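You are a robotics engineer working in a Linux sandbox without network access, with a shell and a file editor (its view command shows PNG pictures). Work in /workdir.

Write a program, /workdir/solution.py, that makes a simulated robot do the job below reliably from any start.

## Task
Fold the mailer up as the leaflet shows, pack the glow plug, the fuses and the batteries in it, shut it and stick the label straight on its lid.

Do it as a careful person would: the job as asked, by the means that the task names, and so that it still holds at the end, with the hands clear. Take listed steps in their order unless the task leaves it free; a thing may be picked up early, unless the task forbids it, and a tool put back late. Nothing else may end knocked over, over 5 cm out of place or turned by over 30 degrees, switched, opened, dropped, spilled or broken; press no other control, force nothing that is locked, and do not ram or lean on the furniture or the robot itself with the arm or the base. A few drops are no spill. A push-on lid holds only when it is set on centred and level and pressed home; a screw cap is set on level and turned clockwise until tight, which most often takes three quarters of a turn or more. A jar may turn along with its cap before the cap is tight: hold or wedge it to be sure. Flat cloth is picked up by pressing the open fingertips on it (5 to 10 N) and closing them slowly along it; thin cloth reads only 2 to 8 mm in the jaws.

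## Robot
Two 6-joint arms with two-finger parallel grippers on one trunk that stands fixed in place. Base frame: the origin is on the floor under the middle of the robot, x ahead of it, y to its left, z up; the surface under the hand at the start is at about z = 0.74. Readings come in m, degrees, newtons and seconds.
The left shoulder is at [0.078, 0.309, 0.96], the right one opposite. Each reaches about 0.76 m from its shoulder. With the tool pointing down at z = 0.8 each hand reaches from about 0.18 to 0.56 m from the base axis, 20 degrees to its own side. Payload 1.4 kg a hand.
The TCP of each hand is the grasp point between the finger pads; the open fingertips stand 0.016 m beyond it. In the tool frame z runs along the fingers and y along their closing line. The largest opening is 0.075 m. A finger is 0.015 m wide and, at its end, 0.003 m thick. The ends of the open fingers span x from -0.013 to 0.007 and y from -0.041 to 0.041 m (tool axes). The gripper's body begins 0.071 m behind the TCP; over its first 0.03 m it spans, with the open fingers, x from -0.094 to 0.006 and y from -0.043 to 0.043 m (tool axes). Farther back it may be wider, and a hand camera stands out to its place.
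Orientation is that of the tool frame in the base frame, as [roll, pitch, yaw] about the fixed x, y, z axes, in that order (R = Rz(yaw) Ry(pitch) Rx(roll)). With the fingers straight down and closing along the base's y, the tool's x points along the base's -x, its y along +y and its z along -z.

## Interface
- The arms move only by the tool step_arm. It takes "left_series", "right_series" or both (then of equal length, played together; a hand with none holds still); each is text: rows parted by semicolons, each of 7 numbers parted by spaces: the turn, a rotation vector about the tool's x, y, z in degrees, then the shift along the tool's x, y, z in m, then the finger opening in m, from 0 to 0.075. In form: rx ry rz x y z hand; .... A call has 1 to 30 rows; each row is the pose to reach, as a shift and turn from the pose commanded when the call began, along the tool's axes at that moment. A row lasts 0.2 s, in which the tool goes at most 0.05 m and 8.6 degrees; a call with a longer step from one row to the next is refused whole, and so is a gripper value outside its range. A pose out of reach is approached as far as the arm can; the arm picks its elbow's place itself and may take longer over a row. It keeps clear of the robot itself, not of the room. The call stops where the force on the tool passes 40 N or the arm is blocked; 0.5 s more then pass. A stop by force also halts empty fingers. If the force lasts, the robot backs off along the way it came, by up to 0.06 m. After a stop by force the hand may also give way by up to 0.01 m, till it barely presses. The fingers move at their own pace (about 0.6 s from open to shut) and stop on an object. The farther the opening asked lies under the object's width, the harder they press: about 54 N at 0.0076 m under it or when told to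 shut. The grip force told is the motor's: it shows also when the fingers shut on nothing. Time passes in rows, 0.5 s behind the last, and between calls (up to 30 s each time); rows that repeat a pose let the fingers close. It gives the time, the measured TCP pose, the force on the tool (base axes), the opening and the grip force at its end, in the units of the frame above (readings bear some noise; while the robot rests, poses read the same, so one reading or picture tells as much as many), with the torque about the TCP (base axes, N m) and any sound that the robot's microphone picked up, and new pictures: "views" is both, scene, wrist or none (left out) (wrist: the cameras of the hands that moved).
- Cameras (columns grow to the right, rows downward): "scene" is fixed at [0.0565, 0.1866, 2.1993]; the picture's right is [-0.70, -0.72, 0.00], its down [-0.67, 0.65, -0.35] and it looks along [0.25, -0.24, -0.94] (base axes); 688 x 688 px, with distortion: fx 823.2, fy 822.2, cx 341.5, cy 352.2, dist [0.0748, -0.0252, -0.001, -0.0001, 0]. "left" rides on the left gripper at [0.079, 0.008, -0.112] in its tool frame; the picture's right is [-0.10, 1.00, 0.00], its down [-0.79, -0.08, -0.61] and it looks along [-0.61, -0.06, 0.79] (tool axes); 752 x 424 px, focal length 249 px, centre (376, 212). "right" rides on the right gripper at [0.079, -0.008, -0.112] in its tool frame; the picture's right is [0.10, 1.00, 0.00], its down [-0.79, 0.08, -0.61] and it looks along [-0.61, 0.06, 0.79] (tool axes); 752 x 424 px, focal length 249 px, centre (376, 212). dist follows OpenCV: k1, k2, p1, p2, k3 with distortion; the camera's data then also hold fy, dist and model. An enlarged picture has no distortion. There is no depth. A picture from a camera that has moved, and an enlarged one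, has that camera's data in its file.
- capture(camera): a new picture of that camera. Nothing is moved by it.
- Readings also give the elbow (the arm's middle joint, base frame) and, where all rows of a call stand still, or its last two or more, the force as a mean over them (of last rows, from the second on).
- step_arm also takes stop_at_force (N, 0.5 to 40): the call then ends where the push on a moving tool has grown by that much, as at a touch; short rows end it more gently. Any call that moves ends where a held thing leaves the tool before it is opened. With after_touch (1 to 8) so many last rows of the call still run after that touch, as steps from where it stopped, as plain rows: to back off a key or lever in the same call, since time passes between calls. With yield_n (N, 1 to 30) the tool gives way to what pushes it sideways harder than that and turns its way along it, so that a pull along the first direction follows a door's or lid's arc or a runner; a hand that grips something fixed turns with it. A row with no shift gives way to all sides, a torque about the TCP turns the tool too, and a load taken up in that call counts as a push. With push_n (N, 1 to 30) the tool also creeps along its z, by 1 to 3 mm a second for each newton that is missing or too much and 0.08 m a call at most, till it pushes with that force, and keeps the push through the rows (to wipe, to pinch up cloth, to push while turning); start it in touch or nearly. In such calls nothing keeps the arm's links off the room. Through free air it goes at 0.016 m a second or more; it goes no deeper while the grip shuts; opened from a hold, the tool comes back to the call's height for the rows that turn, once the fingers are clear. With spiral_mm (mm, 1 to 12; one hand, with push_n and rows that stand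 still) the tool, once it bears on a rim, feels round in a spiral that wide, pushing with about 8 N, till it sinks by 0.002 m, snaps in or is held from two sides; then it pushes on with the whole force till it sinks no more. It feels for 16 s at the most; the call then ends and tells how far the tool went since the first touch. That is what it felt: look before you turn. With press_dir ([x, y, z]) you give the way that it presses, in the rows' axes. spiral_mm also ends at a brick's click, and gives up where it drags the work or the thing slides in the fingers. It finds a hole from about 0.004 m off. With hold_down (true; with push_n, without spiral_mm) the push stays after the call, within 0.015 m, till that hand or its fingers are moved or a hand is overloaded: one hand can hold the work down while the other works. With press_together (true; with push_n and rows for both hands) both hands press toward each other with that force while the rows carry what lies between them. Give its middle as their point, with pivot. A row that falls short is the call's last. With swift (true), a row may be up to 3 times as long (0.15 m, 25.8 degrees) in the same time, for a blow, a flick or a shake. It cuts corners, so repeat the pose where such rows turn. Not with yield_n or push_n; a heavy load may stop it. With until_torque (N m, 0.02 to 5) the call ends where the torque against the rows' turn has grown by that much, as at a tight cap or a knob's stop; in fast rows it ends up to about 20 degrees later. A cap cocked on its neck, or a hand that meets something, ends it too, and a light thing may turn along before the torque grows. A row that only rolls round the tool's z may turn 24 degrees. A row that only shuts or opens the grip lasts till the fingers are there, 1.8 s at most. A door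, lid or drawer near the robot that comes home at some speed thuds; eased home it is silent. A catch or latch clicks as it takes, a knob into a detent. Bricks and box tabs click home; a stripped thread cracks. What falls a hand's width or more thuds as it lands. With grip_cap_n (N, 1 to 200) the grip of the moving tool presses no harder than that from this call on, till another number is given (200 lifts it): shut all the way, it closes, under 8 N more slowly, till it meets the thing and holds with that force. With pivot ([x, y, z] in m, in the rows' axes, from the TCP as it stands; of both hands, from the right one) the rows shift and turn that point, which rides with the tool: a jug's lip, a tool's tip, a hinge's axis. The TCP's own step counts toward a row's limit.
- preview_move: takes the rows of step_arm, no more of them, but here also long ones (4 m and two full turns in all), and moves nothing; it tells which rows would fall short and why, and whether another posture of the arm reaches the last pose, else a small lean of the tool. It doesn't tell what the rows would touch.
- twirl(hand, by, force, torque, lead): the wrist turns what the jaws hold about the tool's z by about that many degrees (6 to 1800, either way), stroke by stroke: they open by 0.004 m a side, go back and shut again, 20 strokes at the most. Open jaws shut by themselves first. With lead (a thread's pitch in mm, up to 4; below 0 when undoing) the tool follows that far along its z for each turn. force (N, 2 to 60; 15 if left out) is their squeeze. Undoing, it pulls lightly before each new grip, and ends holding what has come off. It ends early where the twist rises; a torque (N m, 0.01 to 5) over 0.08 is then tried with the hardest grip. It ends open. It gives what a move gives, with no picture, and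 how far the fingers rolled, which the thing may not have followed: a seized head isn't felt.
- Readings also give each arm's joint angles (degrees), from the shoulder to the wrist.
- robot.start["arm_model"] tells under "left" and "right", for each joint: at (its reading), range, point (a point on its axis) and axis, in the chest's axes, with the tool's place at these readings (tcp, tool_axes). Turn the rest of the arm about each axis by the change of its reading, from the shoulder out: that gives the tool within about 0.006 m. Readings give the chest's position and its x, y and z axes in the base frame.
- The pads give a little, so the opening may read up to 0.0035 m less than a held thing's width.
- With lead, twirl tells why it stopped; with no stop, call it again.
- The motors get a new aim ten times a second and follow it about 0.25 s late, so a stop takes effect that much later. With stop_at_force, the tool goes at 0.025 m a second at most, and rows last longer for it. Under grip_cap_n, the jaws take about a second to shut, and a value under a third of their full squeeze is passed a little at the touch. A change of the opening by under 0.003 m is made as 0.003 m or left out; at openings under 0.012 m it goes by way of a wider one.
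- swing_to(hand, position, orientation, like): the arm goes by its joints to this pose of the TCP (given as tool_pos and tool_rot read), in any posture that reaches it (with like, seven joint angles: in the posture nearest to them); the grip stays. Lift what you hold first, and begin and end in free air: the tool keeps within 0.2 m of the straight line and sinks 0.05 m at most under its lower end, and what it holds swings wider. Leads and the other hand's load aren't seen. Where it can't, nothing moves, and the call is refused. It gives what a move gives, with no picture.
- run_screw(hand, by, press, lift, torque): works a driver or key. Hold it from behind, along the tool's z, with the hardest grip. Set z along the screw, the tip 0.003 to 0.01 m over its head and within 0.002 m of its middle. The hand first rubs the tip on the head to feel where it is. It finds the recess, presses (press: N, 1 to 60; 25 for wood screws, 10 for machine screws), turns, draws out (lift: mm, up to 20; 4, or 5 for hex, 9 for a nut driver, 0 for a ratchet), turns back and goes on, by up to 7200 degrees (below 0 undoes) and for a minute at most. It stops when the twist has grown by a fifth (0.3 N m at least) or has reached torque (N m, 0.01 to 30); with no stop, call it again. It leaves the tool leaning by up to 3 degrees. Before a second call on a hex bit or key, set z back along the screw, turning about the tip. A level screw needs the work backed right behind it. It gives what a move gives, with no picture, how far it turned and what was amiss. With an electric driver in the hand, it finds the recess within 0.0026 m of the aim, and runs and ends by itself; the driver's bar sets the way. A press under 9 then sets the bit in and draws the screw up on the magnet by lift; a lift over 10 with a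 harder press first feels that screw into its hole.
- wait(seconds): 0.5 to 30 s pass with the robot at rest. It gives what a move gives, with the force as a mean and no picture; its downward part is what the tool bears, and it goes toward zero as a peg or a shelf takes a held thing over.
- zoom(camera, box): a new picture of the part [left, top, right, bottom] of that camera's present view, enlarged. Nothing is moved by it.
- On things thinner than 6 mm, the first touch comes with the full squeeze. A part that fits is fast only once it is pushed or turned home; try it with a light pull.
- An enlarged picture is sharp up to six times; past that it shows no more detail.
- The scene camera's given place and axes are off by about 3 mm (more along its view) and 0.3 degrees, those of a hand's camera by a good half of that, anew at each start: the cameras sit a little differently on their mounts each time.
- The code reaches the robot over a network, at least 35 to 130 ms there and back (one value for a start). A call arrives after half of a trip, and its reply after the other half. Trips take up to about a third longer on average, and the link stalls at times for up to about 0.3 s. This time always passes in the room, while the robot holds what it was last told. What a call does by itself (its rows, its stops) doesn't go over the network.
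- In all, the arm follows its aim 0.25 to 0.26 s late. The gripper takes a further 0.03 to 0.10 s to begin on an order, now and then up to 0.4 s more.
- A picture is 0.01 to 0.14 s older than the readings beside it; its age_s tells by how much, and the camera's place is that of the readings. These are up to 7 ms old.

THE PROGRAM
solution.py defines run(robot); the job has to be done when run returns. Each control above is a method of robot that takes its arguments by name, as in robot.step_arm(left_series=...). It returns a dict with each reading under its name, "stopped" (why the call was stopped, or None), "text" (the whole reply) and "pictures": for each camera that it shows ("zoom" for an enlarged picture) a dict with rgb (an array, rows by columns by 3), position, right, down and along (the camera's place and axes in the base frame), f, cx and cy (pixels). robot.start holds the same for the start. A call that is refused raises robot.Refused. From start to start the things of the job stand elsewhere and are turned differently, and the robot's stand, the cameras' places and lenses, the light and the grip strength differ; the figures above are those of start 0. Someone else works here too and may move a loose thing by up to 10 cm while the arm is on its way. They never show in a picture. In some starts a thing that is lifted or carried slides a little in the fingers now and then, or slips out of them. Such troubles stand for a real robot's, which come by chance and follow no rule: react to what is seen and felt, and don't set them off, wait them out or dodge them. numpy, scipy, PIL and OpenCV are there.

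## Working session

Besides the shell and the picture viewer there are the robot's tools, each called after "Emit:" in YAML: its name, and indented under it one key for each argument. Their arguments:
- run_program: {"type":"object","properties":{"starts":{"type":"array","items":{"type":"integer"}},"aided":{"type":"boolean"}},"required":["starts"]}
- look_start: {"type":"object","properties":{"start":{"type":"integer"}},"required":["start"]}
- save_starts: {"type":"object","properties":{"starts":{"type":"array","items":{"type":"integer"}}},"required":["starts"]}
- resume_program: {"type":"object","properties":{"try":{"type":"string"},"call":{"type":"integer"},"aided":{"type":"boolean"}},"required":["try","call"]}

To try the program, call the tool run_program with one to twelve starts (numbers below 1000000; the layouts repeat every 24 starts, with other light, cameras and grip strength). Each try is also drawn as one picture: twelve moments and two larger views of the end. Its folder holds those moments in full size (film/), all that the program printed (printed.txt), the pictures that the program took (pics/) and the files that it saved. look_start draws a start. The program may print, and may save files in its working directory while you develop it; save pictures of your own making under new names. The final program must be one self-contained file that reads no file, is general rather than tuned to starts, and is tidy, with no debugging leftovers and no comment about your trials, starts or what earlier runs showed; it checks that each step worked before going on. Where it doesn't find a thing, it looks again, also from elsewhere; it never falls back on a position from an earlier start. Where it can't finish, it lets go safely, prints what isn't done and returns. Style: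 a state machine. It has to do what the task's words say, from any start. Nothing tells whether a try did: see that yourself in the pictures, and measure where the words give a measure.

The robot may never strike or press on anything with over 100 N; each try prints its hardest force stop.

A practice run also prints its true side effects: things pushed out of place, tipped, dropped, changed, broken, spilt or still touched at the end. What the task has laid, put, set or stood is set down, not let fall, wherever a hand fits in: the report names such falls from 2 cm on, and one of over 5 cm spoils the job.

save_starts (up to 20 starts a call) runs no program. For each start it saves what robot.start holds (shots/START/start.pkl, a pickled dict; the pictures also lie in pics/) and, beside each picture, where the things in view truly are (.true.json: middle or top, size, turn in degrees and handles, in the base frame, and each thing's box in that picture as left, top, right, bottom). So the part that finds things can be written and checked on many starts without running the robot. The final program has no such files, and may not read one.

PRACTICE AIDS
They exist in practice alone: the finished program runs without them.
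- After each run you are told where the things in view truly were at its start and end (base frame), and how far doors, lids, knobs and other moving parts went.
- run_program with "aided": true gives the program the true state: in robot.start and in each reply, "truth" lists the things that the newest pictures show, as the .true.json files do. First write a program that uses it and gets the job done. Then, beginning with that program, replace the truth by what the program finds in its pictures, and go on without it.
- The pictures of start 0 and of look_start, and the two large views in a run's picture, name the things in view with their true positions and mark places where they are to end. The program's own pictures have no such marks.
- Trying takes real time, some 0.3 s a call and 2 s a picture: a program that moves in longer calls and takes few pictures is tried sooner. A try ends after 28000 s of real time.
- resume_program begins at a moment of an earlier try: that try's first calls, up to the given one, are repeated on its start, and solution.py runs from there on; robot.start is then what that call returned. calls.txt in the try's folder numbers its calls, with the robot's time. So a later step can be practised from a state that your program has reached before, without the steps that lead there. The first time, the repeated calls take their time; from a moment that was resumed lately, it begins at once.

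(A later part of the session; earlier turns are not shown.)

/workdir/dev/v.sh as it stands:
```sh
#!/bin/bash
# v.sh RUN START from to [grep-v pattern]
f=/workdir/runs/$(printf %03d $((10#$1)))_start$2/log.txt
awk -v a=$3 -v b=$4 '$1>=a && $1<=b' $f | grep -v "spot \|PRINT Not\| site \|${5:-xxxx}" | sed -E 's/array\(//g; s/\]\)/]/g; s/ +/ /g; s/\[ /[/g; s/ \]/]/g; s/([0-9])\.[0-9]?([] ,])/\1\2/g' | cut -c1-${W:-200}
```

View /workdir/runs/094_start114/fit/088.jpg

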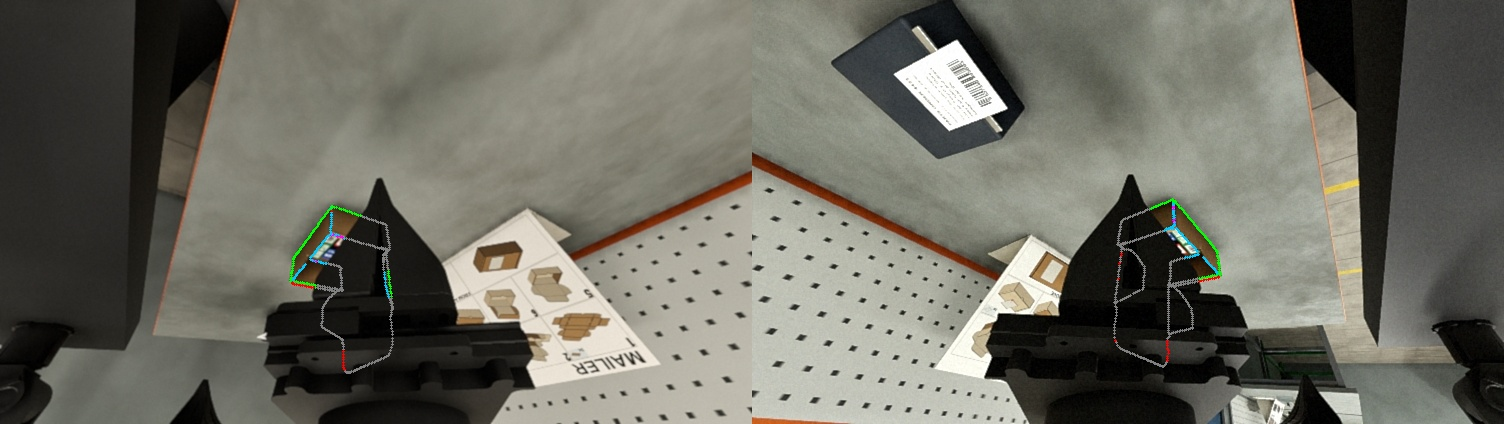

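```bash
cd /workdir && W=210 dev/v.sh 94 94 1325 1460 | head -70
```

```text
1326 !card -1 row 0 r:flap 3
1328 pinched r [24 56 180] aim [25 56 179] F [1 -2 -0] w 2 | fr=90 li=-3 fl=31 Rwi=102 LF=90 LB=90 Lou=90 Lto=81 Lin=98 Lwi=98 @428,9,-86 t0
1328 !card -0 row 4 r:flap 14
1332 turned 100 r [25 70 163] aim [25 71 166] F [3 -3 2] w 2 | fr=90 li=-12 fl=101 Rwi=102 LF=90 LB=90 Lou=90 Lto=81 Lin=98 Lwi=98 @428,9,-86 t0
1343 see82 lr ok 506/60 d0,-2,0 Lto=88(81) Lin=92(98)
1343 -- fold_flap | fl=55(56) Lto=88(81) Lin=92(98) @432,1,-88 @429,8,-86 t0 c993
1351 see83 lr ok 440/50 d1,-0,1 Lto=88(81) Lin=92(98) Lwi=102(98)
1359 landed r [18 53 190] aim [15 57 193] F [-3 5 2] w 46 | fr=90 ba=89 fl=60 Rwi=102 LF=90 Lou=90 Lto=81 Lin=98 Lwi=98 @429,8,-86 t0
1359 !card -1 row 8 r:flap 19
1363 STOPPED stopped in row 15 (right hand): the held thing left the tool; the commanded pose is now the measured one
1365 over r [20 -41 62] aim [15 -29 75] F [-0 -1 3] w 24 | fr=90 li=82 fl=63 Rto=82 Rwi=102 LF=90 Lou=90 Lto=81 Lin=98 Lwi=98 @449,12,-84 t0
1372 see84 lr ok 420/22 d13,3,-2 li=51(49) fl=51(52) Rto=88(82) Lto=88(81) Lin=92(98) Lwi=103(98)
1372 -- shut_lid | li=51(49) fl=51(52) Lto=88(81) Lin=92(98) @446,4,-89 @447,10,-88 t0 c1014
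1378 RESYNC right 1 [0 -4 0]
1379 see85 lr ok 411/20 d3,0,-0 Rto=88(82) Lto=88(81) Lin=92(98) Lwi=103(98)
1383 landed r [19 -40 126] aim [15 -36 128] F [0 -0 1] w 46 | fr=91 li=50 fl=55 Rto=82 Rwi=102 LF=90 Lou=90 Lto=81 Lin=98 Lwi=98 @447,10,-88 t0
1383 !card -1 row 19 r:flap 20
1388 over r [24 -40 62] aim [15 -29 75] F [0 -0 2] w 25 | fr=91 li=85 fl=62 Rto=82 Rwi=102 LF=90 Lou=90 Lto=81 Lin=98 Lwi=98 @466,12,-86 t0
1388 !card -1 row 8 r:lid 12
1391 !card -1 row 0 r:lid 5
1395 see86 lr ok 369/19 d12,1,-3 li=69(68) fl=49(49) Rto=88(82) Lto=88(81) Lin=92(98)
1395 -- shut_lid | li=69(68) Lto=88(81) Lin=92(98) @461,5,-93 @464,13,-91 t0 c1032
1401 see87 lr ok 367/22 d1,-0,0 Rto=88(82) Lto=88(81) Lin=92(98) Lwi=101(98)
1408 landed r [19 -52 89] aim [15 -50 91] F [1 0 1] w 45 | fr=91 li=69 fl=51 Rto=82 Rwi=102 LF=90 Lou=90 Lto=81 Lin=98 Lwi=98 @464,13,-91 t0
1413 over r [22 -39 63] aim [15 -29 75] F [0 0 2] w 27 | fr=91 li=83 fl=59 Rou=90 Rto=82 Rin=97 Rwi=102 LF=90 Lto=81 Lin=98 Lwi=98 @485,16,-89 t0
1420 see88 lr ok 399/31 d21,5,-0 li=65(63) fl=52(52) Rto=88(82) Rin=92(97) Lto=88(81) Lin=92(98) Lwi=106(98)
1420 -- shut_lid | li=65(63) Lto=88(81) Lin=92(98) Lwi=106(98) @483,10,-92 @482,16,-93 t0 c1053
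1426 see89 lr ok 388/29 d1,0,0 Rto=88(82) Rin=92(97) Lto=88(81) Lin=92(98) Lwi=106(98)
1433 landed r [19 -50 95] aim [15 -47 100] F [0 0 2] w 46 | fr=91 li=64 fl=56 Rto=82 Rin=97 Rwi=102 LF=90 Lou=90 Lto=81 Lin=98 Lwi=98 @482,16,-93 t0
1433 !card -1 row 19 r:flap 20
1438 over r [23 -42 61] aim [15 -29 75] F [0 -0 2] w 25 | fr=91 li=85 fl=60 Rou=90 Rto=82 Rin=97 Rwi=102 LF=90 Lto=81 Lin=98 Lwi=98 @499,17,-91 t0
1438 !card -1 row 8 r:lid 12
1442 !card -1 row 0 r:lid 5
1446 see90 lr ok 303/62 d8,1,0 li=57(54) fl=80(49) Rto=88(82) Rin=92(97) Lto=88(81) Lin=92(98) Lwi=104(98)
1446 -- shut_lid | li=57(54) fl=80(49) Lto=88(81) Lin=92(98) @492,12,-92 @504,19,-92 t0 c1072
1446 PRINT Stopped: shutting the lid: it does not succeed
```

```bash
cd /workdir && cat src/10_arm.py
```

```text
# ---------------------------------------------------------------- arms

JOINTS = [0, 1, 3, 4, 5, 6]
TIP = pose([1, 0, 16])                                            # the fingertips, seen from the TCP
SERVO_GIVE = np.degrees(1 / np.array([80, 80, 80, 13, 13, 10.0]))   # degrees per N m
GEAR_GIVE = np.array([0.08, 0.065, 0.065, 0.2, 0.2, 0.2])         # the part that the readings miss
FRICTION = np.array([0.45, 1.1, 0.85, 0.65, 0.65, 0.65])          # how far a joint trails its command
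SAG = np.array([0, -0.14, -0.03, 0, 0, 0])
NO_FORCE = np.zeros(3)
OPEN = 75


def finger_points(opening=0.0):
    """Points on the two fingers, in the hand's frame."""
    points = []
    for z in np.arange(0, -72, -1.5):
        back = np.interp(z, [-71, -51, 0], [-96, -56, -6])
        thick = np.interp(z, [-76, -26, -16, 0], [25, 8, 6, 3])
        points += [(x, s * (opening / 2 + t), z) for x in np.linspace(back, 6, 5) for t in (0, thick) for s in (1, -1)]
    return np.array(points)


SHUT_FINGERS = finger_points()
HAND_POINTS = np.vstack([
    SHUT_FINGERS[::7],
    [(x, y, z) for x in np.linspace(-95, 5, 8) for y in np.linspace(-46, 46, 7) for z in (-87, -106)],      # body
    [(30 * cos(a) - 45, 30 * sin(a), -z) for a in range(0, 360, 45) for z in range(120, 241, 20)],         # motor
    [(x, y, z) for x in range(0, 101, 20) for y in (-22, 0, 22) for z in (-124, -150)]])                   # camera
UPPER_POINTS = HAND_POINTS[HAND_POINTS[:, 2] < -30]
WRIST = np.array([-45, 0, -185])
WRIST_POINTS = np.array([(x, 32 * cos(a), 32 * sin(a)) for a in range(0, 360, 30) for x in (40, 56, 72, 88)])


def standing(R, x, y, z=0.0, opening=0.0):
    """The pose in which the lowest point of the fingers is at height z."""
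    return pose([x, y, z - (finger_points(opening)[:20] @ R[2]).min()], R)


class Arm:
    """Kinematics of one arm, what it was last told, and where it truly is."""

    def __init__(self, name, start):
        model = start['arm_model'][name]
        chest = np.array(start['chest position']) * 1000 - UP * TABLE_Z
        self.name = name
        self.side = 1 if name == 'left' else -1
        self.zero = np.array(model['at'])[JOINTS]
        self.low, self.high = np.array(model['range'])[JOINTS].T
        self.low[2] = max(self.low[2], 22)      # the robot never quite stretches its elbow
        self.points = np.array(model['point'])[JOINTS] * 1000 + chest
        self.axes = np.array([unit(a) for a in np.array(model['axis'])[JOINTS]])
        self.end = pose(np.array(model['tcp']) * 1000 + chest, rigid(model['tool_axes'])) @ TIP
        self.offset = np.zeros(6)       # true joint angles less their readings
        self.trim = np.zeros(6)         # added to the command to take out what is left of the friction
        self.sense = np.zeros(6)        # the way each joint last moved
        self.force = NO_FORCE
        self.shape = HAND_POINTS        # with those of what it carries
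        self.read(start)
        self.opening = min(self.width, OPEN)
        self.resign()

    def read(self, reply):
        R = Rotation.from_euler('xyz', reply[self.name + '_tool_rot'], degrees=True).as_matrix()
        self.reading = pose(np.array(reply[self.name + '_tool_pos']) * 1000 - UP * TABLE_Z, R) @ TIP
        self.angles = self.solve(self.reading, np.array(reply[self.name + '_joint angles'])[JOINTS])[0]
        self.width = reply[self.name + '_gripper_width'] * 1000
        self.felt = np.array(reply[self.name + '_contact_force'])

    def resign(self):
        """After a stop of either arm, the robot holds the pose that it reads."""
        self.command, self.force, self.trim = self.reading, NO_FORCE, np.zeros(6)
        self.slack = 0.0        # by how much the command is in doubt, after a stop or rows that fell short
        self.aim = self.angles + self.offset

    def forward(self, q, jacobian=False):
        T, points, axes = np.eye(4), [], []
        for point, axis, angle in zip(self.points, self.axes, q - self.zero):
            points.append(apply(T, point))
            axes.append(T[:3, :3] @ axis)
            R = turn(axis * angle)
            T = T @ pose(point - R @ point, R)
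        T = T @ self.end
        if not jacobian:
            return T
        return T, np.vstack([np.radians(np.cross(axes, T[:3, 3] - points).T), np.transpose(axes)])

    def solve(self, T, q, lever=3.0):
        """Joint angles for a pose, from a guess, and by how much they miss it. A degree counts as lever millimetres."""
        def step_with(J):
            return J.T @ np.linalg.solve(J @ J.T + 0.03 * np.eye(6), error)

        weight = np.repeat([1, lever], 3)
        for _ in range(40):
            F, J = self.forward(q, True)
            error = np.r_[T[:3, 3] - F[:3, 3], turn_of(T[:3, :3] @ F[:3, :3].T)] * weight
            if np.abs(error).max() < 0.02:
                break
            step = step_with(J * weight[:, None])
            stuck = np.where(step < 0, q <= self.low, q >= self.high)
            if stuck.any():
                step = step_with(J * np.outer(weight, ~stuck))
            last, q = q, np.clip(q + step * min(1, 25 / (np.abs(step).max() + 1e-9)), self.low, self.high)
            if np.abs(q - last).max() < 0.01:
                break
        return q, np.linalg.norm(error)

    def posture(self, T):
        """Joint angles for a pose anywhere, or None if it is out of reach."""
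        swing = bearing(T[:3, 3] - self.points[0])
        roll = wrap(swing + 180 - bearing(T[:3, 0]))
        q, miss = self.solve(T, np.array([-self.side * swing, 45, 75, 50, 90, -self.side * np.clip(roll, -110, 110)]))
        return q if miss < 1 and (q > self.low + 2).all() and (q < self.high - 2).all() else None

    def body(self, T, shape=None):
        """Points on the hand in a pose, and on the motor that stands out from its wrist, away from the shoulder."""
        wrist = apply(T, WRIST)
        across = heading(bearing(wrist - self.points[0]) + 90)
        out = unit(np.cross(T[:3, 2], across))
        motor = wrist + WRIST_POINTS @ [out, across, np.cross(out, across)]
        return np.vstack([apply(T, self.shape if shape is None else shape), motor])

    def torques(self, q, force):
        return np.degrees(self.forward(q, True)[1][:3].T @ force) / 1000

    def true_pose(self, offset=None):
        offset = self.offset if offset is None else offset
        return self.forward(self.angles + offset - GEAR_GIVE * self.torques(self.angles, self.force))

    def order(self, q, force):
        """The pose to command so that the joints come to q while the fingertips push with this force."""
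        self.sense = np.clip(self.sense + (q - self.aim) / 0.05, -1, 1)
        self.trim = self.trim * np.exp(-np.abs(q - self.aim).max() / 20)
        self.aim, self.force = q, force
        lead = FRICTION * self.sense + SAG + self.trim + (SERVO_GIVE + GEAR_GIVE) * self.torques(q, force)
        return self.forward(np.clip(q - self.offset + lead, self.low, self.high))


class Path:
    """Rows of one hand: joint angles, the force to push with and the opening."""

    def __init__(self, arm):
        self.arm, self.rows = arm, []
        self.q, self.force, self.opening = arm.aim, arm.force, arm.opening

    @property
    def pose(self):
        return self.arm.forward(self.q)

    def add(self, q, force):
        self.q, self.force = q, force
        self.rows.append((q, force, self.opening))

    def to(self, T, force=NO_FORCE, step=30, rows=1, within=12):
        """In a straight line. At the end of its reach the hand leans rather than fall short."""
        A, before = self.pose, self.force
        distance, angle = gap(A, T)
        n = int(max(rows, np.ceil(distance / step), np.ceil(angle / 7)))
        for t in np.arange(1, n + 1) / n:
            q, miss = self.arm.solve(blend(A, T, t), self.q, 0.8)
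            if miss > within:
                raise Trouble('the %s hand cannot reach its place' % self.arm.name)
            self.add(q, before + (force - before) * t)
        return self

    def by(self, v, **options):
        return self.to(shifted(self.pose, v), **options)

    def swing(self, T):
        """By the joints, through free air."""
        start, goal = self.q, self.arm.posture(T)
        if goal is None:
            raise Trouble('the %s hand cannot reach its place' % self.arm.name)
        distance, angle = gap(self.pose, T)
        n = int(max(1, np.ceil(distance / 38), np.ceil(angle / 7), np.ceil(np.abs(goal - start).max() / 9)))
        for t in np.arange(1, n + 1) / n:
            self.add(start + (goal - start) * t, NO_FORCE)
        return self

    def grip(self, opening):
        self.opening = min(opening, OPEN)
        return self

    def dwell(self, rows=1):
        for _ in range(rows):
            self.add(self.q, self.force)
        return self


class Rig:
    """The robot: plays paths and takes pictures."""

    def __init__(self, robot):
        self.robot = robot
        self.arms = {name: Arm(name, robot.start) for name in HANDS}
        self.clicks = 0
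        self.resting = True

    def take(self, reply):
        for arm in self.arms.values():
            if arm.name + '_tool_pos' in reply:
                arm.read(reply)
        self.clicks += str(reply.get('heard')).count('click')
        return reply

    def play(self, *paths, loaded=False, **options):
        """Plays the paths together. Raises Trouble if the robot stops on the way or, when loaded, loses its load."""
        n, self.resting = max(len(p.rows) for p in paths), False
        arms = [p.dwell(n - len(p.rows)).arm for p in paths]
        rows = [[(p.arm.order(*p.rows[i][:2]), p.rows[i][2]) for p in paths] for i in range(n)]
        while rows:
            rows = self.short_steps(arms, rows)
            series = {arm.name + '_series': '; '.join(self.row_text(arm, *row[k]) for row in rows[:30])
                      for k, arm in enumerate(arms)}
            reply = self.take(self.robot.step_arm(**series, **options))
            ends = [self.reached(arm, reply) for arm in arms]
            stopped, played = reply['stopped'], min(len(rows), *[row for row, _ in ends])
            for arm, (T, opening), (_, short) in zip(arms, rows[played - 1], ends):
                arm.command = blend(T, arm.reading, short / max(short, gap(T, arm.reading)[0], 1))
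                arm.opening, arm.slack = opening, arm.slack + short
            if stopped and 'left the tool' in stopped and not loaded:
                played = min(int(re.search(r'\d+', stopped).group()), len(rows) - 1)
                for arm in arms:
                    arm.command, arm.slack = arm.reading, arm.slack + 1
            elif stopped:
                for arm in self.arms.values():
                    arm.resign()
                    arm.slack = 1.0
                raise Trouble(stopped)
            rows = rows[played:]
            if rows and played < 30 and max(arm.slack for arm in arms) > 25:
                raise Trouble('a hand cannot follow its way')

    @staticmethod
    def reached(arm, reply):
        """The row at which a call has ended if an arm fell short there, and by how much it did."""
        for key, note in reply.items():
            if 'out of reach' in key and not any(name in key for name in HANDS if name != arm.name):
                short = re.search(r'short by ([\d.]+) m', note)
                return int(re.search(r'\d+', note).group()), 1 + 1000 * float(short.group(1)) if short else 10
        return 30, 0

    @staticmethod
    def short_steps(arms, rows):
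        """The same rows, with more between those that lie too far apart."""
        steps, last = [], [arm.command for arm in arms]
        for row in rows:
            parts = max(int(max(d / 44, a / 8)) + 1 for d, a in map(gap, last, [T for T, _ in row]))
            for t in np.arange(1, parts + 1) / parts:
                steps.append([(blend(A, B, t), opening) for A, (B, opening) in zip(last, row)])
            last = [T for T, _ in row]
        return steps

    @staticmethod
    def row_text(arm, T, opening):
        D = TIP @ inv(arm.command) @ T @ inv(TIP)
        return ' '.join('%.5f' % v for v in np.r_[turn_of(D[:3, :3]), D[:3, 3] / 1000, opening / 1000])

    def swing_to(self, arm, q):
        """Moves an arm to joint angles by the robot's own means, after which its command is known."""
        tool = arm.forward(q) @ inv(TIP)
        self.take(self.robot.swing_to(
            hand=arm.name, position=((tool[:3, 3] + UP * TABLE_Z) / 1000).tolist(),
            orientation=Rotation.from_matrix(tool[:3, :3]).as_euler('xyz', degrees=True).tolist(), like=np.insert(q, 2, 0).tolist()))
        self.resting = False
        self.rest()
        arm.resign()
        arm.command = tool @ TIP

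    def settle(self, arm, T, within=1.5, tries=3):
        """Brings a free hand that is near a pose onto it."""
        for _ in range(tries):
            self.rest()
            if gap(arm.true_pose(), T)[0] <= within:
                break
            goal = arm.solve(T, arm.aim)[0]
            lag = arm.aim - (arm.angles + arm.offset)
            arm.trim = np.clip(arm.trim + 0.8 * lag, -1.5, 1.5)
            path = Path(arm)
            path.add(goal, NO_FORCE)
            self.play(path)

    def wait(self, seconds):
        self.take(self.robot.wait(seconds=seconds))

    def rest(self):
        """Waits until the arms have come to rest."""
        for _ in range(4):
            if not self.resting:
                before = np.array([arm.angles for arm in self.arms.values()])
                self.wait(0.5)
                self.resting = abs(before - [arm.angles for arm in self.arms.values()]).max() < 1.2

    def picture(self, camera):
        self.rest()
        return Picture(self.take(self.robot.capture(camera=camera))['pictures'][camera], camera)
```

```bash
cd /workdir && for s in 95 96 97 98 99 100; do echo == $s; W=190 dev/v.sh 94 $s 0 3000 | grep -A7 -E '^[0-9]+ -- fold_flap' | grep -E 'landed|over|STOPP|shut_lid' | head -5; done; cat dev/over.py | head -150
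```

```text
== 95
1214 landed r [16 54 193] aim [15 55 192] F [-4 5 2] w 46 | fr=89 ba=89 fl=57 Rwi=100 LF=90 Lou=90 Lto=82 Lin=97 Lwi=96 @426,4,-86 t0
1220 STOPPED stopped in row 19 (right hand): the held thing left the tool; the commanded pose is now the measured one
1221 STOPPED stopped in row 1 (right hand): the held thing left the tool; the commanded pose is now the measured one
1222 over r [16 -34 70] aim [15 -29 75] F [0 -0 5] w 26 | fr=90 li=82 fl=97 Rto=80 Rwi=100 LF=90 Lou=90 Lto=82 Lin=97 Lwi=96 @439,5,-85 t0
== 96
1344 landed r [16 49 193] aim [15 54 193] F [-2 5 3] w 46 | fr=89 ba=90 fl=62 Rwi=98 LF=90 Lou=90 Lto=88 Lin=91 Lwi=99 @438,-9,-91 t0
1349 over r [17 -38 68] aim [15 -29 75] F [0 -0 2] w 26 | fr=89 li=77 fl=113 RF=90 Rwi=98 LF=90 Lou=90 Lto=88 Lin=91 Lwi=99 @438,-10,-91 t0
1357 -- shut_lid | li=89(92) fl=87(88) Rto=88(80) @425,-2,-89 @436,-14,-91 t0 c944
== 97
1514 -- fold_flap > recover | Lto=88(80) Lin=92(99) @429,-4,-90 @437,-2,-90 t0 c1018
1525 -- recover | Lto=88(80) Lin=92(99) @428,-4,-90 @437,-2,-90 t0 c1028
1532 -- fold_flap > recover | Lto=88(80) Lin=92(99) @428,-4,-90 @437,-2,-90 t0 c1033
1544 -- recover | Lto=88(80) Lin=92(99) @429,-3,-90 @437,-2,-90 t0 c1043
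1550 -- fold_flap > recover | Lto=88(80) Lin=92(99) @429,-3,-90 @437,-2,-90 t0 c1048
== 98
1392 landed r [17 54 192] aim [15 56 193] F [-4 5 2] w 46 | fr=90 ba=89 fl=60 Rwi=102 LF=90 Lou=90 Lto=80 Lin=99 Lwi=99 @433,5,-90 t0
1396 STOPPED stopped in row 15 (right hand): the held thing left the tool; the commanded pose is now the measured one
1398 over r [18 -40 69] aim [15 -29 75] F [-0 -2 3] w 24 | fr=90 li=79 fl=99 Rto=80 Rwi=101 LF=90 Lou=90 Lto=80 Lin=99 Lwi=99 @437,5,-90 t0
1405 -- shut_lid | li=89(92) fl=88(88) Rto=88(80) Lto=88(80) Lin=92(99) @430,-7,-92 @434,1,-91 t0 c1004
== 99
1174 landed r [16 51 194] aim [15 54 193] F [-2 5 2] w 46 | fr=90 ba=89 fl=59 Rwi=96 LF=90 Lou=90 Lto=80 Lin=99 Lwi=99 @427,-2,-87 t0
1179 over r [18 -40 66] aim [15 -29 75] F [-0 -1 3] w 26 | fr=90 li=79 fl=114 Rto=80 Rwi=96 LF=90 Lou=90 Lto=80 Lin=99 Lwi=99 @428,-2,-87 t0
1186 -- shut_lid | li=91(92) fl=85(88) Rto=88(80) Lto=88(80) Lin=92(99) @423,-4,-89 @432,-5,-88 t0 c827
== 100
1279 landed r [17 52 193] aim [15 54 193] F [-3 6 2] w 46 | fr=90 ba=90 li=2 fl=58 Rwi=91 LF=90 Lou=90 Lto=82 Lin=97 Lwi=100 @429,-14,-89 t0
1284 STOPPED stopped in row 16 (right hand): the held thing left the tool; the commanded pose is now the measured one
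1286 over r [17 -36 70] aim [15 -29 75] F [-0 -1 3] w 24 | fr=90 li=78 fl=99 Rto=82 Rwi=91 LF=90 Lou=90 Lto=82 Lin=97 Lwi=100 @439,-14,-89 t0
1293 -- shut_lid | li=92(92) fl=37(88) @426,-3,-89 @433,-17,-90 t0 c880


# ======== DEV OVERLAY
import os, io, time, pickle, base64, zlib, traceback
np.set_printoptions(precision=1, suppress=True, linewidth=200)
DEV = type('D', (), {})()
DEV.log = None; DEV.n = 0; DEV.t = 0; DEV.truth = {}; DEV.live = {}; DEV.k = 0; DEV.worker = None; DEV.trace = 0; DEV.pics = True; DEV.more = 0; DEV.keys = set(); DEV.keyed = 0
def LOG(*a):
    if DEV.log is None: DEV.log = open('log.txt', 'w')
    __import__('builtins').print('%5.1f' % DEV.t, *[('%.1f' % x if isinstance(x, (float, np.floating)) else x) for x in a], file=DEV.log, flush=True)
def start_number():
    import re
    return int(re.findall(r'start(\d+)', os.getcwd())[-1])
def variant(): return start_number() // 24
def short(n): return ''.join(w[0].upper() if w in ('left', 'right') else w[:2] for w in n.split()).replace('frea', 'F').replace('baea', 'B')
TN = {'front': 'front wall', 'back': 'back wall', 'lid': 'lid', 'flap': 'tuck flap'}
for _s in ('left ', 'right '):
    TN.update({_s + 'front ear': _s + 'front ear', _s + 'back ear': _s + 'back ear', _s + 'outer': _s + 'outer wall', _s + 'top': _s + 'wall top', _s + 'inner': _s + 'inner wall', _s + 'wing': _s + 'lid wing'})
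def true_angles(): return {n: DEV.live['mailer ' + TN[n]]['now'] for n in PANELS[1:] if 'mailer ' + TN[n] in DEV.live}
def fmt(a, lim=1.9): return ' '.join('%s=%.0f' % (short(n), v) for n, v in a.items() if abs(v) > lim)
def true_place():
    m = DEV.live.get('mailer')
    return '' if m is None else '@%.0f,%.0f,%.0f t%.0f' % (m['centre'][0] * 1000, m['centre'][1] * 1000, m['yaw'], m['tilt'])
class Proxy:
    def __init__(s, r): s.r = r; s.start = r.start; s.Refused = r.Refused; s.note(r.start)
    def note(s, x):
        DEV.t = x.get('t', DEV.t)
        if x.get('truth') is not None:
            DEV.live = {t['name']: t for t in x['truth']}; DEV.truth.update(DEV.live)
    def __getattr__(s, n):
        def f(**k):
            t0 = DEV.t; x = getattr(s.r, n)(**k); DEV.n += 1; s.note(x)
            if x.get('stopped'): LOG('STOPPED', x['stopped'])
            new = set(x) - DEV.keys; DEV.keys |= new
            DEV.keyed = 1
            for line in x.get('text', '').split('\n') if n in ('step_arm', 'swing_to') else ():
                if line.strip() and not line.startswith(('t:', 'left_', 'right_', 'chest', 'stopped')) and 'joints allow' not in line and 'stops so far' not in line  and (getattr(DEV, 'alltext', 0) or not re.match(r'(played|ran|all) ', line)): LOG('TEXT', line.replace('out of reach, approached as far as the arm can', 'OOR')[:200], *(['rows', max(len(str(v).split(';')) for v in k.values()), 'in', DEV.t - t0] if 'reach' in line else []))
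            if new and DEV.n > 1 and getattr(DEV, 'alltext', 0): LOG('KEYS', {k: x[k] for k in new if k not in ('text', 'pictures', 'truth') and not k.startswith(('left_', 'right_'))})
            return x
        return f
def hull(opening):
    P = [finger_points(opening)[::7]]; w = 46 + opening * .32
    P.append([(x, y, z) for x in np.linspace(-95, 5, 9) for y in np.linspace(-w, w, 8) for z in (-87, -106)])
    P.append([(-45 + 30 * cos(a), 30 * sin(a), z) for a in range(0, 360, 30) for z in range(-110, -240, -15)])
    P.append([(x, y, z) for x in range(0, 101, 14) for y in (-22, 0, 22) for z in (-124, -150)])
    return np.vstack(P)
def card_gap(X, angles):
    best = (999, '')
    for n, F in panel_frames(angles).items():
        Y = apply(inv(F), X); d = np.hypot(np.maximum(outside(OUTLINE[n], Y), 0), Y[:, 2]).min() - HALF
        best = min(best, (d, n))
    return best
def REP(tag, *arms):
    w = DEV.worker; o = []
    for a in arms:
        o += [a.name[0], w.where(a)[:3, 3], 'aim', (inv(w.mailer.M) @ a.forward(a.aim))[:3, 3], 'F', w.mailer.M[:3, :3].T @ a.felt] + (['w', a.width] if a.width > 1 else [])
    LOG(tag, *o, '|', fmt(true_angles()), true_place())
def TRUE(arm):
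    w = DEV.worker; k = w.mailer; p = w.rig.picture(arm.name); A = {**k.angles, **true_angles()}
    C = inv(k.M) @ k.camera(p); mount = inv(arm.forward(arm.angles)) @ p.pose @ pose(k.x[k.MOUNTS[arm.name]])
    g = EdgeFit([View(p, C)], np.diag([8, 8, 8, 3, 3, 3]) ** 2, A, {}, np.zeros(6), [30, 20, 12, 8, 5, 3, 3])
    LOG('      true', (g.views[0].nudged(g.x) @ inv(mount))[:3, 3], g.x[3:6], g.matched, g.missed, fmt(true_angles()))
def TC(*names):
    m = DEV.live.get('mailer') or DEV.truth['mailer']; M = flat_pose(m['centre'][0] * 1000, m['centre'][1] * 1000, m['yaw'])
    for n in names:
        t = DEV.live.get(n); c = None if t is None else np.array(t['centre']) * 1000 - UP * 740
        LOG('  truly', n, *([] if t is None else [c, 'in mailer', apply(inv(M), c), wrap(t['yaw'] - m['yaw']), 'tilt', t['tilt']]))
def SNAP(r=170, p=None):
    w = DEV.worker
    if not DEV.pics: return
    pic = DEV.scene; p = w.mailer.M[:3, 3] + UP * 40 if p is None else p
    u = pic.pixels(p, pic.pose); r = r * pic.focal[0] / np.linalg.norm(p - pic.pose[:3, 3])
    w.rig.robot.zoom(camera='scene', box=[int(max(0, u[0] - r)), int(max(0, u[1] - r)), int(min(688, u[0] + r)), int(min(688, u[1] + r))])
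_observe = Tracker.observe
def observe(self, *pictures):
    if not getattr(DEV, 'dry', 0):
        os.makedirs('obs', exist_ok=True); b = io.BytesIO()
        Pk(b).dump((self, [({k: getattr(p, k) for k in ('camera', 'focal', 'centre', 'distortion', 'pose')}, cv2.imencode('.png', p.rgb)[1]) for p in pictures], DEV.live))
        open('obs/%03d.pkl' % (DEV.k + 1), 'wb').write(b.getvalue())
    before = self.x[24:27].copy(); A = dict(self.angles); t0 = time.time(); ok = _observe(self, *pictures); f = self.last_fit; DEV.k += 1
    for p in pictures:
        if p.camera == 'scene': DEV.scene = Picture.__new__(Picture); DEV.scene.__dict__ = {k: getattr(p, k) for k in ('pose', 'focal', 'centre', 'distortion')}
    T = true_angles(); d = self.x[24:27] - before
    LOG('  see%d' % DEV.k, ''.join(p.camera[0] for p in pictures), 'ok' if ok else 'FAIL', '%d/%d' % (f.matched, f.missed), 'd%.0f,%.0f,%.0f' % tuple(d), *([f.x[:f.n], time.time() - t0] if DEV.more else []),
        *['%s=%.0f(%s)' % (short(n), f.angles[n], '%.0f' % T[n] if n in T else '') for n in A if abs(f.angles[n] - A[n]) > 2 or abs(f.angles[n] - T.get(n, f.angles[n])) > 3])
    os.makedirs('fit', exist_ok=True); cv2.imwrite('fit/%03d.jpg' % DEV.k, drawfit(pictures, f))
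    return ok
def drawfit(pictures, f):
    I = [p.rgb[..., ::-1].copy() for p in pictures]
    for u, g, s, h, n in zip(*f.marks): cv2.circle(I[n], tuple(np.round(u).astype(int).tolist()), 1, ((0, 255, 0) if s else (255, 200, 0)) if g else ((128, 128, 128) if h else (0, 0, 255) if s else (255, 0, 255)), -1)
    return np.hstack([cv2.resize(i, (i.shape[1] * I[0].shape[0] // i.shape[0], I[0].shape[0])) for i in I])
Tracker.observe = observe
_play = Rig.play
def play(self, *paths, **options):
    from scipy.spatial import cKDTree
    w = DEV.worker; n = max(len(p.rows) for p in paths); worst = [(999, 0), (999, 0, ''), (999, 0)]
    for p in paths: p.dwell(n - len(p.rows))
    for i in range(n):
        H = {a.name: apply(a.forward(a.aim), hull(a.opening)) for a in self.arms.values()}
        for p in paths:
            H[p.arm.name] = X = p.arm.body(p.arm.forward(p.rows[i][0]), hull(p.rows[i][2]))
            body = X[np.r_[hull(p.rows[i][2])[:, 2] < -45, [True] * len(WRIST_POINTS)]]; d, name = card_gap(apply(inv(w.mailer.M), body), w.mailer.angles)
            worst[1] = min(worst[1], (d, i, p.arm.name[0] + ':' + name), (body[:, 2].min(), i, 'table'))
            worst[2] = min(worst[2], (shelf_distance(X), i))
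        H = {a.name: a.body(a.command, hull(a.opening)) for a in self.arms.values()}
        for p in paths:
            q, f = p.rows[i][:2]; H[p.arm.name] = p.arm.body(p.arm.forward(q - p.arm.offset + (SERVO_GIVE + GEAR_GIVE) * p.arm.torques(q, f)), hull(p.rows[i][2]))
        worst[0] = min(worst[0], (cKDTree(H['left']).query(H['right'])[0].min(), i))
    if worst[0][0] < 24: LOG('   !hands %.0f row %d/%d' % (*worst[0], n))
    if worst[1][0] < 1 and __import__('sys')._getframe(1).f_code.co_name not in ('haul', 'squeeze', 'draw_down'): LOG('   !card %.0f row %d %s' % worst[1], n)
    if worst[2][0] < 10: LOG('   !shelf %.0f row %d' % worst[2])
    if not DEV.trace: return _play(self, *paths, **options)
    first, step = DEV.trace; DEV.trace = 0; first = first % n
    cuts = sorted({0, n, *range(first, n, step)})
    for a, b in zip(cuts, cuts[1:]):
        part = []
        for p in paths:
            q = Path(p.arm); q.rows = p.rows[a:b]; part.append(q)
        _play(self, *part, **options); REP('    r%d' % b, *[p.arm for p in paths])
        if getattr(DEV, 'cam', 0): TRUE(self.arms[DEV.cam])
Rig.play = play
class Pk(pickle.Pickler):
    def persistent_id(s, o):
        if isinstance(o, type) and globals().get(o.__name__) is o and o.__name__ != 'Rotation': return ('c', o.__name__)
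        if isinstance(o, Proxy): return ('robot',)
        if type(o).__name__ == 'EdgeFit': return ('none',)
class Un(pickle.Unpickler):
    def persistent_load(s, p): return globals()[p[1]] if p[0] == 'c' else DEV.robot if p[0] == 'robot' else None
def SAVE(name):
    b = io.BytesIO(); Pk(b).dump((name, DEV.worker, DEV.n, DEV.k, DEV.scene.__dict__, DEV.truth))
    open('state_%d_%d_%s.pkl' % (start_number(), round(DEV.t * 10), name), 'wb').write(b.getvalue())
STATES = {}
def begin(robot, make):
    """returns (worker, name of the saved state or None)"""
    DEV.robot = Proxy(robot)
    if DEV.t > 0.5:
        key = min((k for k in STATES if k[0] == start_number()), key=lambda k: abs(k[1] - DEV.t * 10))
        name, DEV.worker, DEV.n, DEV.k, sc, tr = Un(io.BytesIO(zlib.decompress(base64.b64decode(STATES[key])))).load()
        DEV.scene = Picture.__new__(Picture); DEV.scene.__dict__ = sc; DEV.truth = {**tr, **DEV.truth}; LOG('resumed', key, name)
        for k, v in dict(front_enough=70, wings_enough=86).items(): DEV.worker.__dict__.setdefault(k, v)
        DEV.worker.rig.__dict__.setdefault('clicks', 0); DEV.worker.rig.resting = True; w = DEV.worker
        if not hasattr(w, 'things'): w.cartons, w.label = goods(), Label(); w.things = w.cartons + [w.label]
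        for a in w.rig.arms.values(): a.__dict__.setdefault('shape', HAND_POINTS)
        return DEV.worker, name
    DEV.worker = make(DEV.robot)
    return DEV.worker, None
def print(*a): LOG('PRINT', *a)
def run(robot):
    try: experiment(robot)
    except Exception: LOG('TRACE', [(f.name, f.lineno) for f in traceback.extract_tb(__import__('sys').exc_info()[2])], traceback.format_exc().strip().split('\n')[-1])
```

```bash
cd /workdir && W=170 dev/v.sh 94 97 1500 1760 | grep -v -E 'see[0-9]+|!card' | head -50; echo; grep -n -E 'TROUBLE|STOPPED' runs/094_start9[5-9]/log.txt runs/094_start100/log.txt runs/094_start114/log.txt runs/094_start94/log.txt | grep -v 'left the tool' | cut -c1-190
```

```text
1508 -- fold_wings | fl=0 Lto=88(80) Lin=92(99) Lwi=104(103) @429,-4,-90 @437,-2,-90 t0 c1013
1514 TROUBLE fold_flap the right hand cannot reach its place
1514 -- fold_flap > recover | Lto=88(80) Lin=92(99) @429,-4,-90 @437,-2,-90 t0 c1018
1525 -- recover | Lto=88(80) Lin=92(99) @428,-4,-90 @437,-2,-90 t0 c1028
1532 TROUBLE fold_flap the right hand cannot reach its place
1532 -- fold_flap > recover | Lto=88(80) Lin=92(99) @428,-4,-90 @437,-2,-90 t0 c1033
1544 -- recover | Lto=88(80) Lin=92(99) @429,-3,-90 @437,-2,-90 t0 c1043
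1550 TROUBLE fold_flap the right hand cannot reach its place
1550 -- fold_flap > recover | Lto=88(80) Lin=92(99) @429,-3,-90 @437,-2,-90 t0 c1048
1562 -- recover | Lto=88(80) Lin=92(99) Lwi=48(103) @429,-4,-90 @437,-2,-90 t0 c1058
1581 pinched r [39 -57 32] aim [40 -56 32] F [1 -1 1] w 2 | fr=90 ba=89 Rou=90 Rto=83 Rin=96 Rwi=101 LF=90 Lto=80 Lin=99 @437,-2,-90 t0
1591 touch left wing [2 -3 -1] F [-1 3 -1]
1592 stroke 88/75 off 15 push 1 out 0 l [-91 6 113] aim [-97 21 117] F [0 3 -0] | fr=90 Rou=90 Rto=83 Rin=96 LF=90 LB=90 Lou=90 Lto=80 Lin=99 Lwi=103 @437,-2,-90 t0
1593 stroke 102/100 off 2 push 0 out -1 l [-79 19 120] aim [-80 19 118] F [0 3 -1] | fr=90 RB=90 Rou=90 Rto=83 Rin=96 LB=90 Lou=90 Lto=80 Lin=99 Lwi=103 @437,-2,-90 t0
1595 stroke 125/125 off 3 push 0 out -1 l [-66 31 120] aim [-63 29 121] F [-2 -3 1] | fr=90 Rou=90 Rto=83 Rin=96 LB=90 Lou=90 Lto=80 Lin=99 Lwi=120 @437,-2,-90 t0
1596 stroke 161/168 off 9 push 0 out -0 l [-49 52 111] aim [-47 58 119] F [-1 -4 2] | fr=90 li=-5 fl=31 Rou=90 Rto=83 Rin=96 LB=90 Lto=80 Lin=99 Lwi=170 @437,-2,-90 t0
1597 stroke 165/168 off 6 push 2 out -0 l [-49 55 114] aim [-47 58 119] F [-1 -5 2] | fr=90 li=-6 fl=31 RB=90 Rou=90 Rto=83 Rin=96 LB=90 Lto=80 Lwi=172 @437,-2,-90 t0
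1598 stroke 166/168 off 5 push 2 out -0 l [-49 56 115] aim [-47 58 119] F [-1 -5 2] | fr=90 li=-7 fl=31 RB=90 Rou=90 Rto=83 Rin=96 LB=90 Lto=80 Lwi=172 @437,-2,-90 t0
1602 dwell l [-48 57 115] aim [-47 58 119] F [-1 -4 1] | fr=90 li=-7 fl=31 RB=90 Rou=90 Rto=83 Rin=96 LB=90 Lto=80 Lwi=172 @437,-2,-90 t0
1616 -- fold_wings | fl=31 Lto=88(80) Lin=92(99) Lwi=48(103) @429,-4,-90 @437,-2,-90 t0 c1093
1634 pinched r [40 -58 32] aim [40 -56 32] F [3 -2 0] w 2 | fr=90 ba=89 Rou=90 Rto=83 Rin=96 Rwi=101 LF=90 Lto=80 Lin=99 @437,-2,-90 t0
1644 touch left wing [4 -4 -1] F [-1 3 -0]
1646 stroke 88/75 off 14 push 1 out 0 l [-90 7 113] aim [-97 22 118] F [-0 3 -1] | fr=90 Rou=90 Rto=83 Rin=96 LF=90 LB=90 Lou=90 Lto=80 Lin=99 Lwi=103 @437,-2,-91 t0
1647 stroke 102/100 off 1 push 0 out -1 l [-79 19 119] aim [-80 19 118] F [0 3 -1] | fr=90 RB=90 Rou=90 Rto=83 Rin=96 LB=90 Lou=90 Lto=80 Lin=99 Lwi=103 @437,-2,-91 t0
1648 stroke 124/125 off 4 push 0 out -1 l [-67 32 120] aim [-63 30 121] F [-3 -3 0] | fr=90 Rou=90 Rto=83 Rin=96 LB=90 Lou=90 Lto=80 Lin=99 Lwi=117 @437,-2,-91 t0
1650 stroke 159/168 off 10 push 0 out -0 l [-48 51 111] aim [-47 58 119] F [-3 -4 0] | fr=90 li=-5 fl=31 Rou=90 Rto=83 Rin=96 LB=90 Lto=80 Lin=99 Lwi=170 @437,-2,-91 t0
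1651 stroke 163/168 off 7 push 2 out -0 l [-49 54 113] aim [-47 58 119] F [-1 -3 1] | fr=90 li=-6 fl=31 Rou=90 Rto=83 Rin=96 LB=90 Lto=80 Lin=99 Lwi=172 @437,-2,-91 t0
1651 stroke 166/168 off 4 push 3 out -0 l [-49 57 116] aim [-47 58 119] F [-1 -5 2] | fr=90 li=-7 fl=31 RB=90 Rou=90 Rto=83 Rin=96 LB=90 Lto=80 Lwi=172 @437,-2,-91 t0
1655 dwell l [-48 58 117] aim [-47 58 119] F [-2 -3 2] | fr=90 li=-7 fl=31 RB=90 Rou=90 Rto=83 Rin=96 LB=90 Lto=80 Lwi=172 @437,-2,-91 t0
1671 -- fold_wings | Lto=88(80) Lin=92(99) Lwi=48(104) @429,-4,-91 @437,-2,-91 t0 c1129
1688 pinched r [39 -56 31] aim [40 -56 32] F [1 -2 -0] w 2 | fr=90 ba=89 RF=90 Rou=90 Rto=83 Rin=96 Rwi=101 LF=90 Lin=99 @439,-2,-91 t0
1698 touch left wing [3 -4 -1] F [-0 3 -1]
1699 stroke 87/75 off 9 push 1 out 0 l [-91 12 116] aim [-97 22 118] F [0 3 -1] | fr=90 RF=90 Rou=90 Rto=83 Rin=96 LB=90 Lou=90 Lto=80 Lin=99 Lwi=103 @439,-2,-91 t0
1701 stroke 101/100 off 3 push 0 out -1 l [-80 22 121] aim [-80 20 118] F [-0 3 -1] | fr=90 RF=90 Rou=90 Rto=83 Rin=96 LB=90 Lou=90 Lto=80 Lin=99 Lwi=103 @439,-2,-91 t0
1702 stroke 122/125 off 2 push 0 out -0 l [-66 29 119] aim [-63 30 121] F [-3 -2 1] | fr=90 RF=90 Rou=90 Rto=83 Rin=96 LB=90 Lto=80 Lin=99 Lwi=118 @439,-2,-91 t0
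1704 stroke 160/168 off 9 push 1 out -0 l [-50 53 112] aim [-47 59 119] F [-1 -4 1] | fr=90 li=-6 fl=31 RF=90 Rou=90 Rto=83 Rin=96 LB=90 Lto=80 Lwi=169 @439,-2,-91 t0
1705 stroke 163/168 off 7 push 2 out -0 l [-50 55 113] aim [-47 59 119] F [-2 -4 0] | fr=90 li=-6 fl=31 RF=90 Rou=90 Rto=83 Rin=96 LB=90 Lto=80 Lwi=171 @439,-2,-91 t0
1705 stroke 167/168 off 4 push 3 out -0 l [-49 58 116] aim [-47 59 119] F [-1 -4 1] | fr=90 li=-7 fl=31 RF=90 Rou=90 Rto=83 Rin=96 LB=90 Lto=80 Lwi=172 @439,-2,-91 t0
1709 dwell l [-49 59 117] aim [-47 59 119] F [-1 -3 1] | fr=90 li=-7 fl=31 RF=90 Rou=90 Rto=83 Rin=96 LB=90 Lto=80 Lwi=172 @439,-2,-91 t0
1725 -- fold_wings | Lto=88(80) Lwi=48(104) @430,-4,-91 @439,-2,-91 t0 c1165
1741 pinched r [39 -57 33] aim [40 -56 32] F [2 -2 1] w 2 | fr=90 ba=89 Rou=90 Rto=83 Rin=96 Rwi=101 LF=90 Lto=80 Lin=99 @441,-2,-91 t0
1751 touch left wing [3 -4 -1] F [-0 4 -0]
1752 stroke 87/75 off 15 push 1 out 0 l [-91 6 113] aim [-97 22 118] F [-0 3 -1] | fr=90 Rou=90 Rto=83 Rin=96 LF=90 LB=90 Lou=90 Lto=80 Lin=99 Lwi=104 @441,-2,-91 t0
1753 stroke 101/100 off 3 push 0 out -1 l [-80 21 121] aim [-80 19 118] F [-0 4 -2] | fr=90 RB=90 Rou=90 Rto=83 Rin=96 LB=90 Lou=90 Lto=80 Lin=99 Lwi=104 @441,-2,-91 t0
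1755 stroke 124/125 off 3 push 0 out -0 l [-66 31 120] aim [-63 30 121] F [-2 -1 1] | fr=90 Rou=90 Rto=83 Rin=96 LB=90 Lou=90 Lto=80 Lin=99 Lwi=120 @441,-2,-91 t0
1756 stroke 160/168 off 8 push 0 out -0 l [-48 52 113] aim [-47 58 119] F [-2 -4 2] | fr=90 li=-5 fl=31 Rou=90 Rto=83 Rin=96 LB=90 Lto=80 Lin=99 Lwi=170 @441,-2,-91 t0
1757 stroke 164/168 off 5 push 2 out -0 l [-48 55 115] aim [-47 58 119] F [-2 -4 1] | fr=90 li=-6 fl=31 RB=90 Rou=90 Rto=83 Rin=96 LB=90 Lto=80 Lwi=172 @441,-2,-91 t0
1758 stroke 165/168 off 5 push 2 out -0 l [-49 56 115] aim [-47 58 119] F [-1 -4 2] | fr=90 li=-6 fl=31 RB=90 Rou=90 Rto=83 Rin=96 LB=90 Lto=80 Lwi=172 @441,-2,-91 t0
1759 stroke 166/168 off 3 push 3 out -0 l [-49 57 116] aim [-47 58 119] F [-2 -5 1] | fr=90 li=-7 fl=31 RB=90 Rou=90 Rto=83 Rin=96 LB=90 Lto=80 Lwi=172 @441,-2,-91 t0

runs/094_start96/log.txt:151:516.1 STOPPED stopped in row 3 (left hand): the force on the tool passed its limit at 40 N (the readings are from after the stop); the commanded pose is now the 
runs/094_start96/log.txt:152:516.1 TROUBLE fold_ears stopped in row 3 (left hand): the force on the tool passed its limit at 40 N (the readings are from after the stop); the commanded pose i
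runs/094_start96/log.txt:154:520.9 STOPPED stopped in row 6 (left hand): the force on the tool passed its limit at 40 N (the readings are from after the stop); the commanded pose is now the 
runs/094_start96/log.txt:155:520.9 TROUBLE recover stopped in row 6 (left hand): the force on the tool passed its limit at 40 N (the readings are from after the stop); the commanded pose is 
runs/094_start96/log.txt:157:525.5 STOPPED stopped in row 6 (left hand): the force on the tool passed its limit at 40 N (the readings are from after the stop); the commanded pose is now the 
runs/094_start96/log.txt:158:525.5 TROUBLE recover stopped in row 6 (left hand): the force on the tool passed its limit at 40 N (the readings are from after the stop); the commanded pose is 
runs/094_start96/log.txt:160:529.6 STOPPED stopped in row 6 (left hand): the force on the tool passed its limit at 40 N (the readings are from after the stop); the commanded pose is now the 
runs/094_start96/log.txt:161:529.6 TROUBLE recover stopped in row 6 (left hand): the force on the tool passed its limit at 40 N (the readings are from after the stop); the commanded pose is 
runs/094_start96/log.txt:163:538.5 STOPPED stopped in row 13 (left hand): the arm was blocked; the commanded pose is now the measured one
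runs/094_start96/log.txt:164:538.5 TROUBLE recover stopped in row 13 (left hand): the arm was blocked; the commanded pose is now the measured one
runs/094_start97/log.txt:412:1514.0 TROUBLE fold_flap the right hand cannot reach its place
runs/094_start97/log.txt:417:1532.5 TROUBLE fold_flap the right hand cannot reach its place
runs/094_start97/log.txt:422:1550.9 TROUBLE fold_flap the right hand cannot reach its place
runs/094_start94/log.txt:302:976.6 TROUBLE pack the fuses was missed
```

```bash
cd /workdir && W=220 dev/v.sh 94 96 490 580; echo; W=200 dev/v.sh 94 94 890 995 | head -40
```

```text
493 see30 lr ok 609/43 d-1,2,1 ba=59(59) LB=1(1)
500 see31 lr ok 372/23 d-1,0,0 fr=67() LB=-3()
500 -- fold_ears | ba=59 LB=-3 @430,62,-90 @444,54,-92 t0 c342
507 RESYNC left 0 [17 -0 -4]
509 see32 lr ok 681/84 d4,-3,-1 fr=70(69) LB=1(1)
514 hold r [37 -7 6] aim [35 -2 6] F [1 -4 22] | fr=69 ba=59 RF=89 RB=81 @444,54,-92 t0
516 STOPPED stopped in row 3 (left hand): the force on the tool passed its limit at 40 N (the readings are from after the stop); the commanded pose is now the measured one
516 TROUBLE fold_ears stopped in row 3 (left hand): the force on the tool passed its limit at 40 N (the readings are from after the stop); the commanded pose is now the measured one
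516 -- fold_ears > recover | fr=70(69) @434,59,-91 @444,54,-92 t0 c353
520 STOPPED stopped in row 6 (left hand): the force on the tool passed its limit at 40 N (the readings are from after the stop); the commanded pose is now the measured one
520 TROUBLE recover stopped in row 6 (left hand): the force on the tool passed its limit at 40 N (the readings are from after the stop); the commanded pose is now the measured one
520 -- recover > recover | @434,59,-91 @443,53,-92 t0 c357
525 STOPPED stopped in row 6 (left hand): the force on the tool passed its limit at 40 N (the readings are from after the stop); the commanded pose is now the measured one
525 TROUBLE recover stopped in row 6 (left hand): the force on the tool passed its limit at 40 N (the readings are from after the stop); the commanded pose is now the measured one
525 -- recover > recover | @434,59,-91 @443,53,-92 t0 c361
529 STOPPED stopped in row 6 (left hand): the force on the tool passed its limit at 40 N (the readings are from after the stop); the commanded pose is now the measured one
529 TROUBLE recover stopped in row 6 (left hand): the force on the tool passed its limit at 40 N (the readings are from after the stop); the commanded pose is now the measured one
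529 -- recover > recover | @434,59,-91 @443,53,-92 t0 c365
538 STOPPED stopped in row 13 (left hand): the arm was blocked; the commanded pose is now the measured one
538 TROUBLE recover stopped in row 13 (left hand): the arm was blocked; the commanded pose is now the measured one
538 -- recover > recover | @434,59,-91 @443,53,-92 t0 c371
546 RESYNC left 1 [-11 -4 -7]
548 RESYNC right 1 [-1 -0 -1]
550 see33 lr ok 449/65 d-6,1,1 fr=82() ba=40() LB=0()
550 -- recover | fr=82 ba=40 LB=0 @428,60,-90 @443,53,-92 t0 c386
550 move [428 59] -90 -> [420 60] -90.0
563 see34 lr ok 423/24 d1,1,-0 fr=70(69) ba=55(59) li=3(-1) fl=13()
575 pinched r [16 -58 34] aim [18 -61 32] F [2 -1 0] w 2 | fr=80 ba=59 RF=89 RB=81 @446,55,-92 t0
576 hauling lag [7] r [15 -60 35] aim [17 -67 32] F [-3 4 0] w 2 | fr=79 ba=59 RF=89 RB=81 @445,55,-92 t0
577 hauling lag [1] r [16 -67 34] aim [18 -74 32] F [-2 3 -0] w 2 | fr=79 ba=59 RF=89 RB=81 @438,55,-92 t0

892 -- set_carton_in > check_packing | Lto=88(81) @429,-5,-90 @424,6,-89 t0 c643
895 see55 lr ok 315/20 d0,-0,-0 Rto=88(82) Rin=92(97) Lto=88(81) Lin=92(98)
895 inside [np.True_, np.False_, np.False_] ([4, 8, 5], np.float64(-0.3234163725063856))
905 pushed l [11 -3 18] aim [4 -15 8] F [-1 -0 5] | fr=90 ba=89 RF=90 RB=90 Rou=90 Rto=82 Rin=97 Lto=81 Lin=98 @420,6,-89 t0
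907 -- check_packing > check_packing | Lto=88(81) Lin=92(98) @429,-5,-90 @416,7,-89 t0 c657
909 see56 lr ok 311/12 d-6,2,-0 Rto=88(82) Rin=92(97) Lto=88(81) Lin=92(98)
909 inside [np.True_, np.False_, np.False_] ([4, -22, 3], np.float64(-1.2539023429199847))
921 pushed l [7 -8 13] aim [4 -15 8] F [-0 -0 3] | fr=90 ba=89 RF=90 RB=90 Rou=90 Rto=82 Rin=97 Lou=90 Lto=81 Lin=98 @416,7,-89 t0
923 -- check_packing > check_packing | Lto=88(81) Lin=92(98) @423,-3,-90 @416,7,-89 t0 c675
925 see57 lr ok 321/12 d-0,0,-0 Rto=88(82) Rin=92(97) Lto=88(81) Lin=92(98)
925 inside [np.True_, np.False_, np.False_] ([2, -27, 4], np.float64(-1.2005232381500008))
925 -- check_packing | Lto=88(81) Lin=92(98) @423,-3,-90 @416,7,-89 t0 c681
925 drag fuses [470 510] [497 456] [88, 110]
939 -- move_carton | Lto=88(81) @423,-3,-90 @416,7,-89 t0 c691
947 -- pack > pack | Lto=88(81) @423,-3,-90 @416,7,-89 t0 c698
976 gripped fuses 0 [13 -3 7]
976 TROUBLE pack the fuses was missed
976 -- pack > recover | Lto=88(81) @423,-3,-90 @416,7,-89 t0 c720
987 see58 lr ok 371/30 d-1,3,-0 li=60() fl=115() Rto=88(82) Rin=92(97) Lto=88(81)
987 -- recover > check_packing | li=60 fl=115 Lto=88(81) @421,-1,-90 @416,7,-89 t0 c729
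993 see59 lr ok 337/47 d0,0,0 li=-3(-1) fl=35(30) Rto=88(82) Rin=92(97) Lto=88(81) Lin=92(98)
993 inside [np.True_, np.False_, np.False_] ([4, -27 , 3], np.float64(-0.9342303945062619))
993 -- check_packing | li=-3(-1) fl=35(30) Lto=88(81) Lin=92(98) @422,-0,-90 @416,7,-89 t0 c735
```

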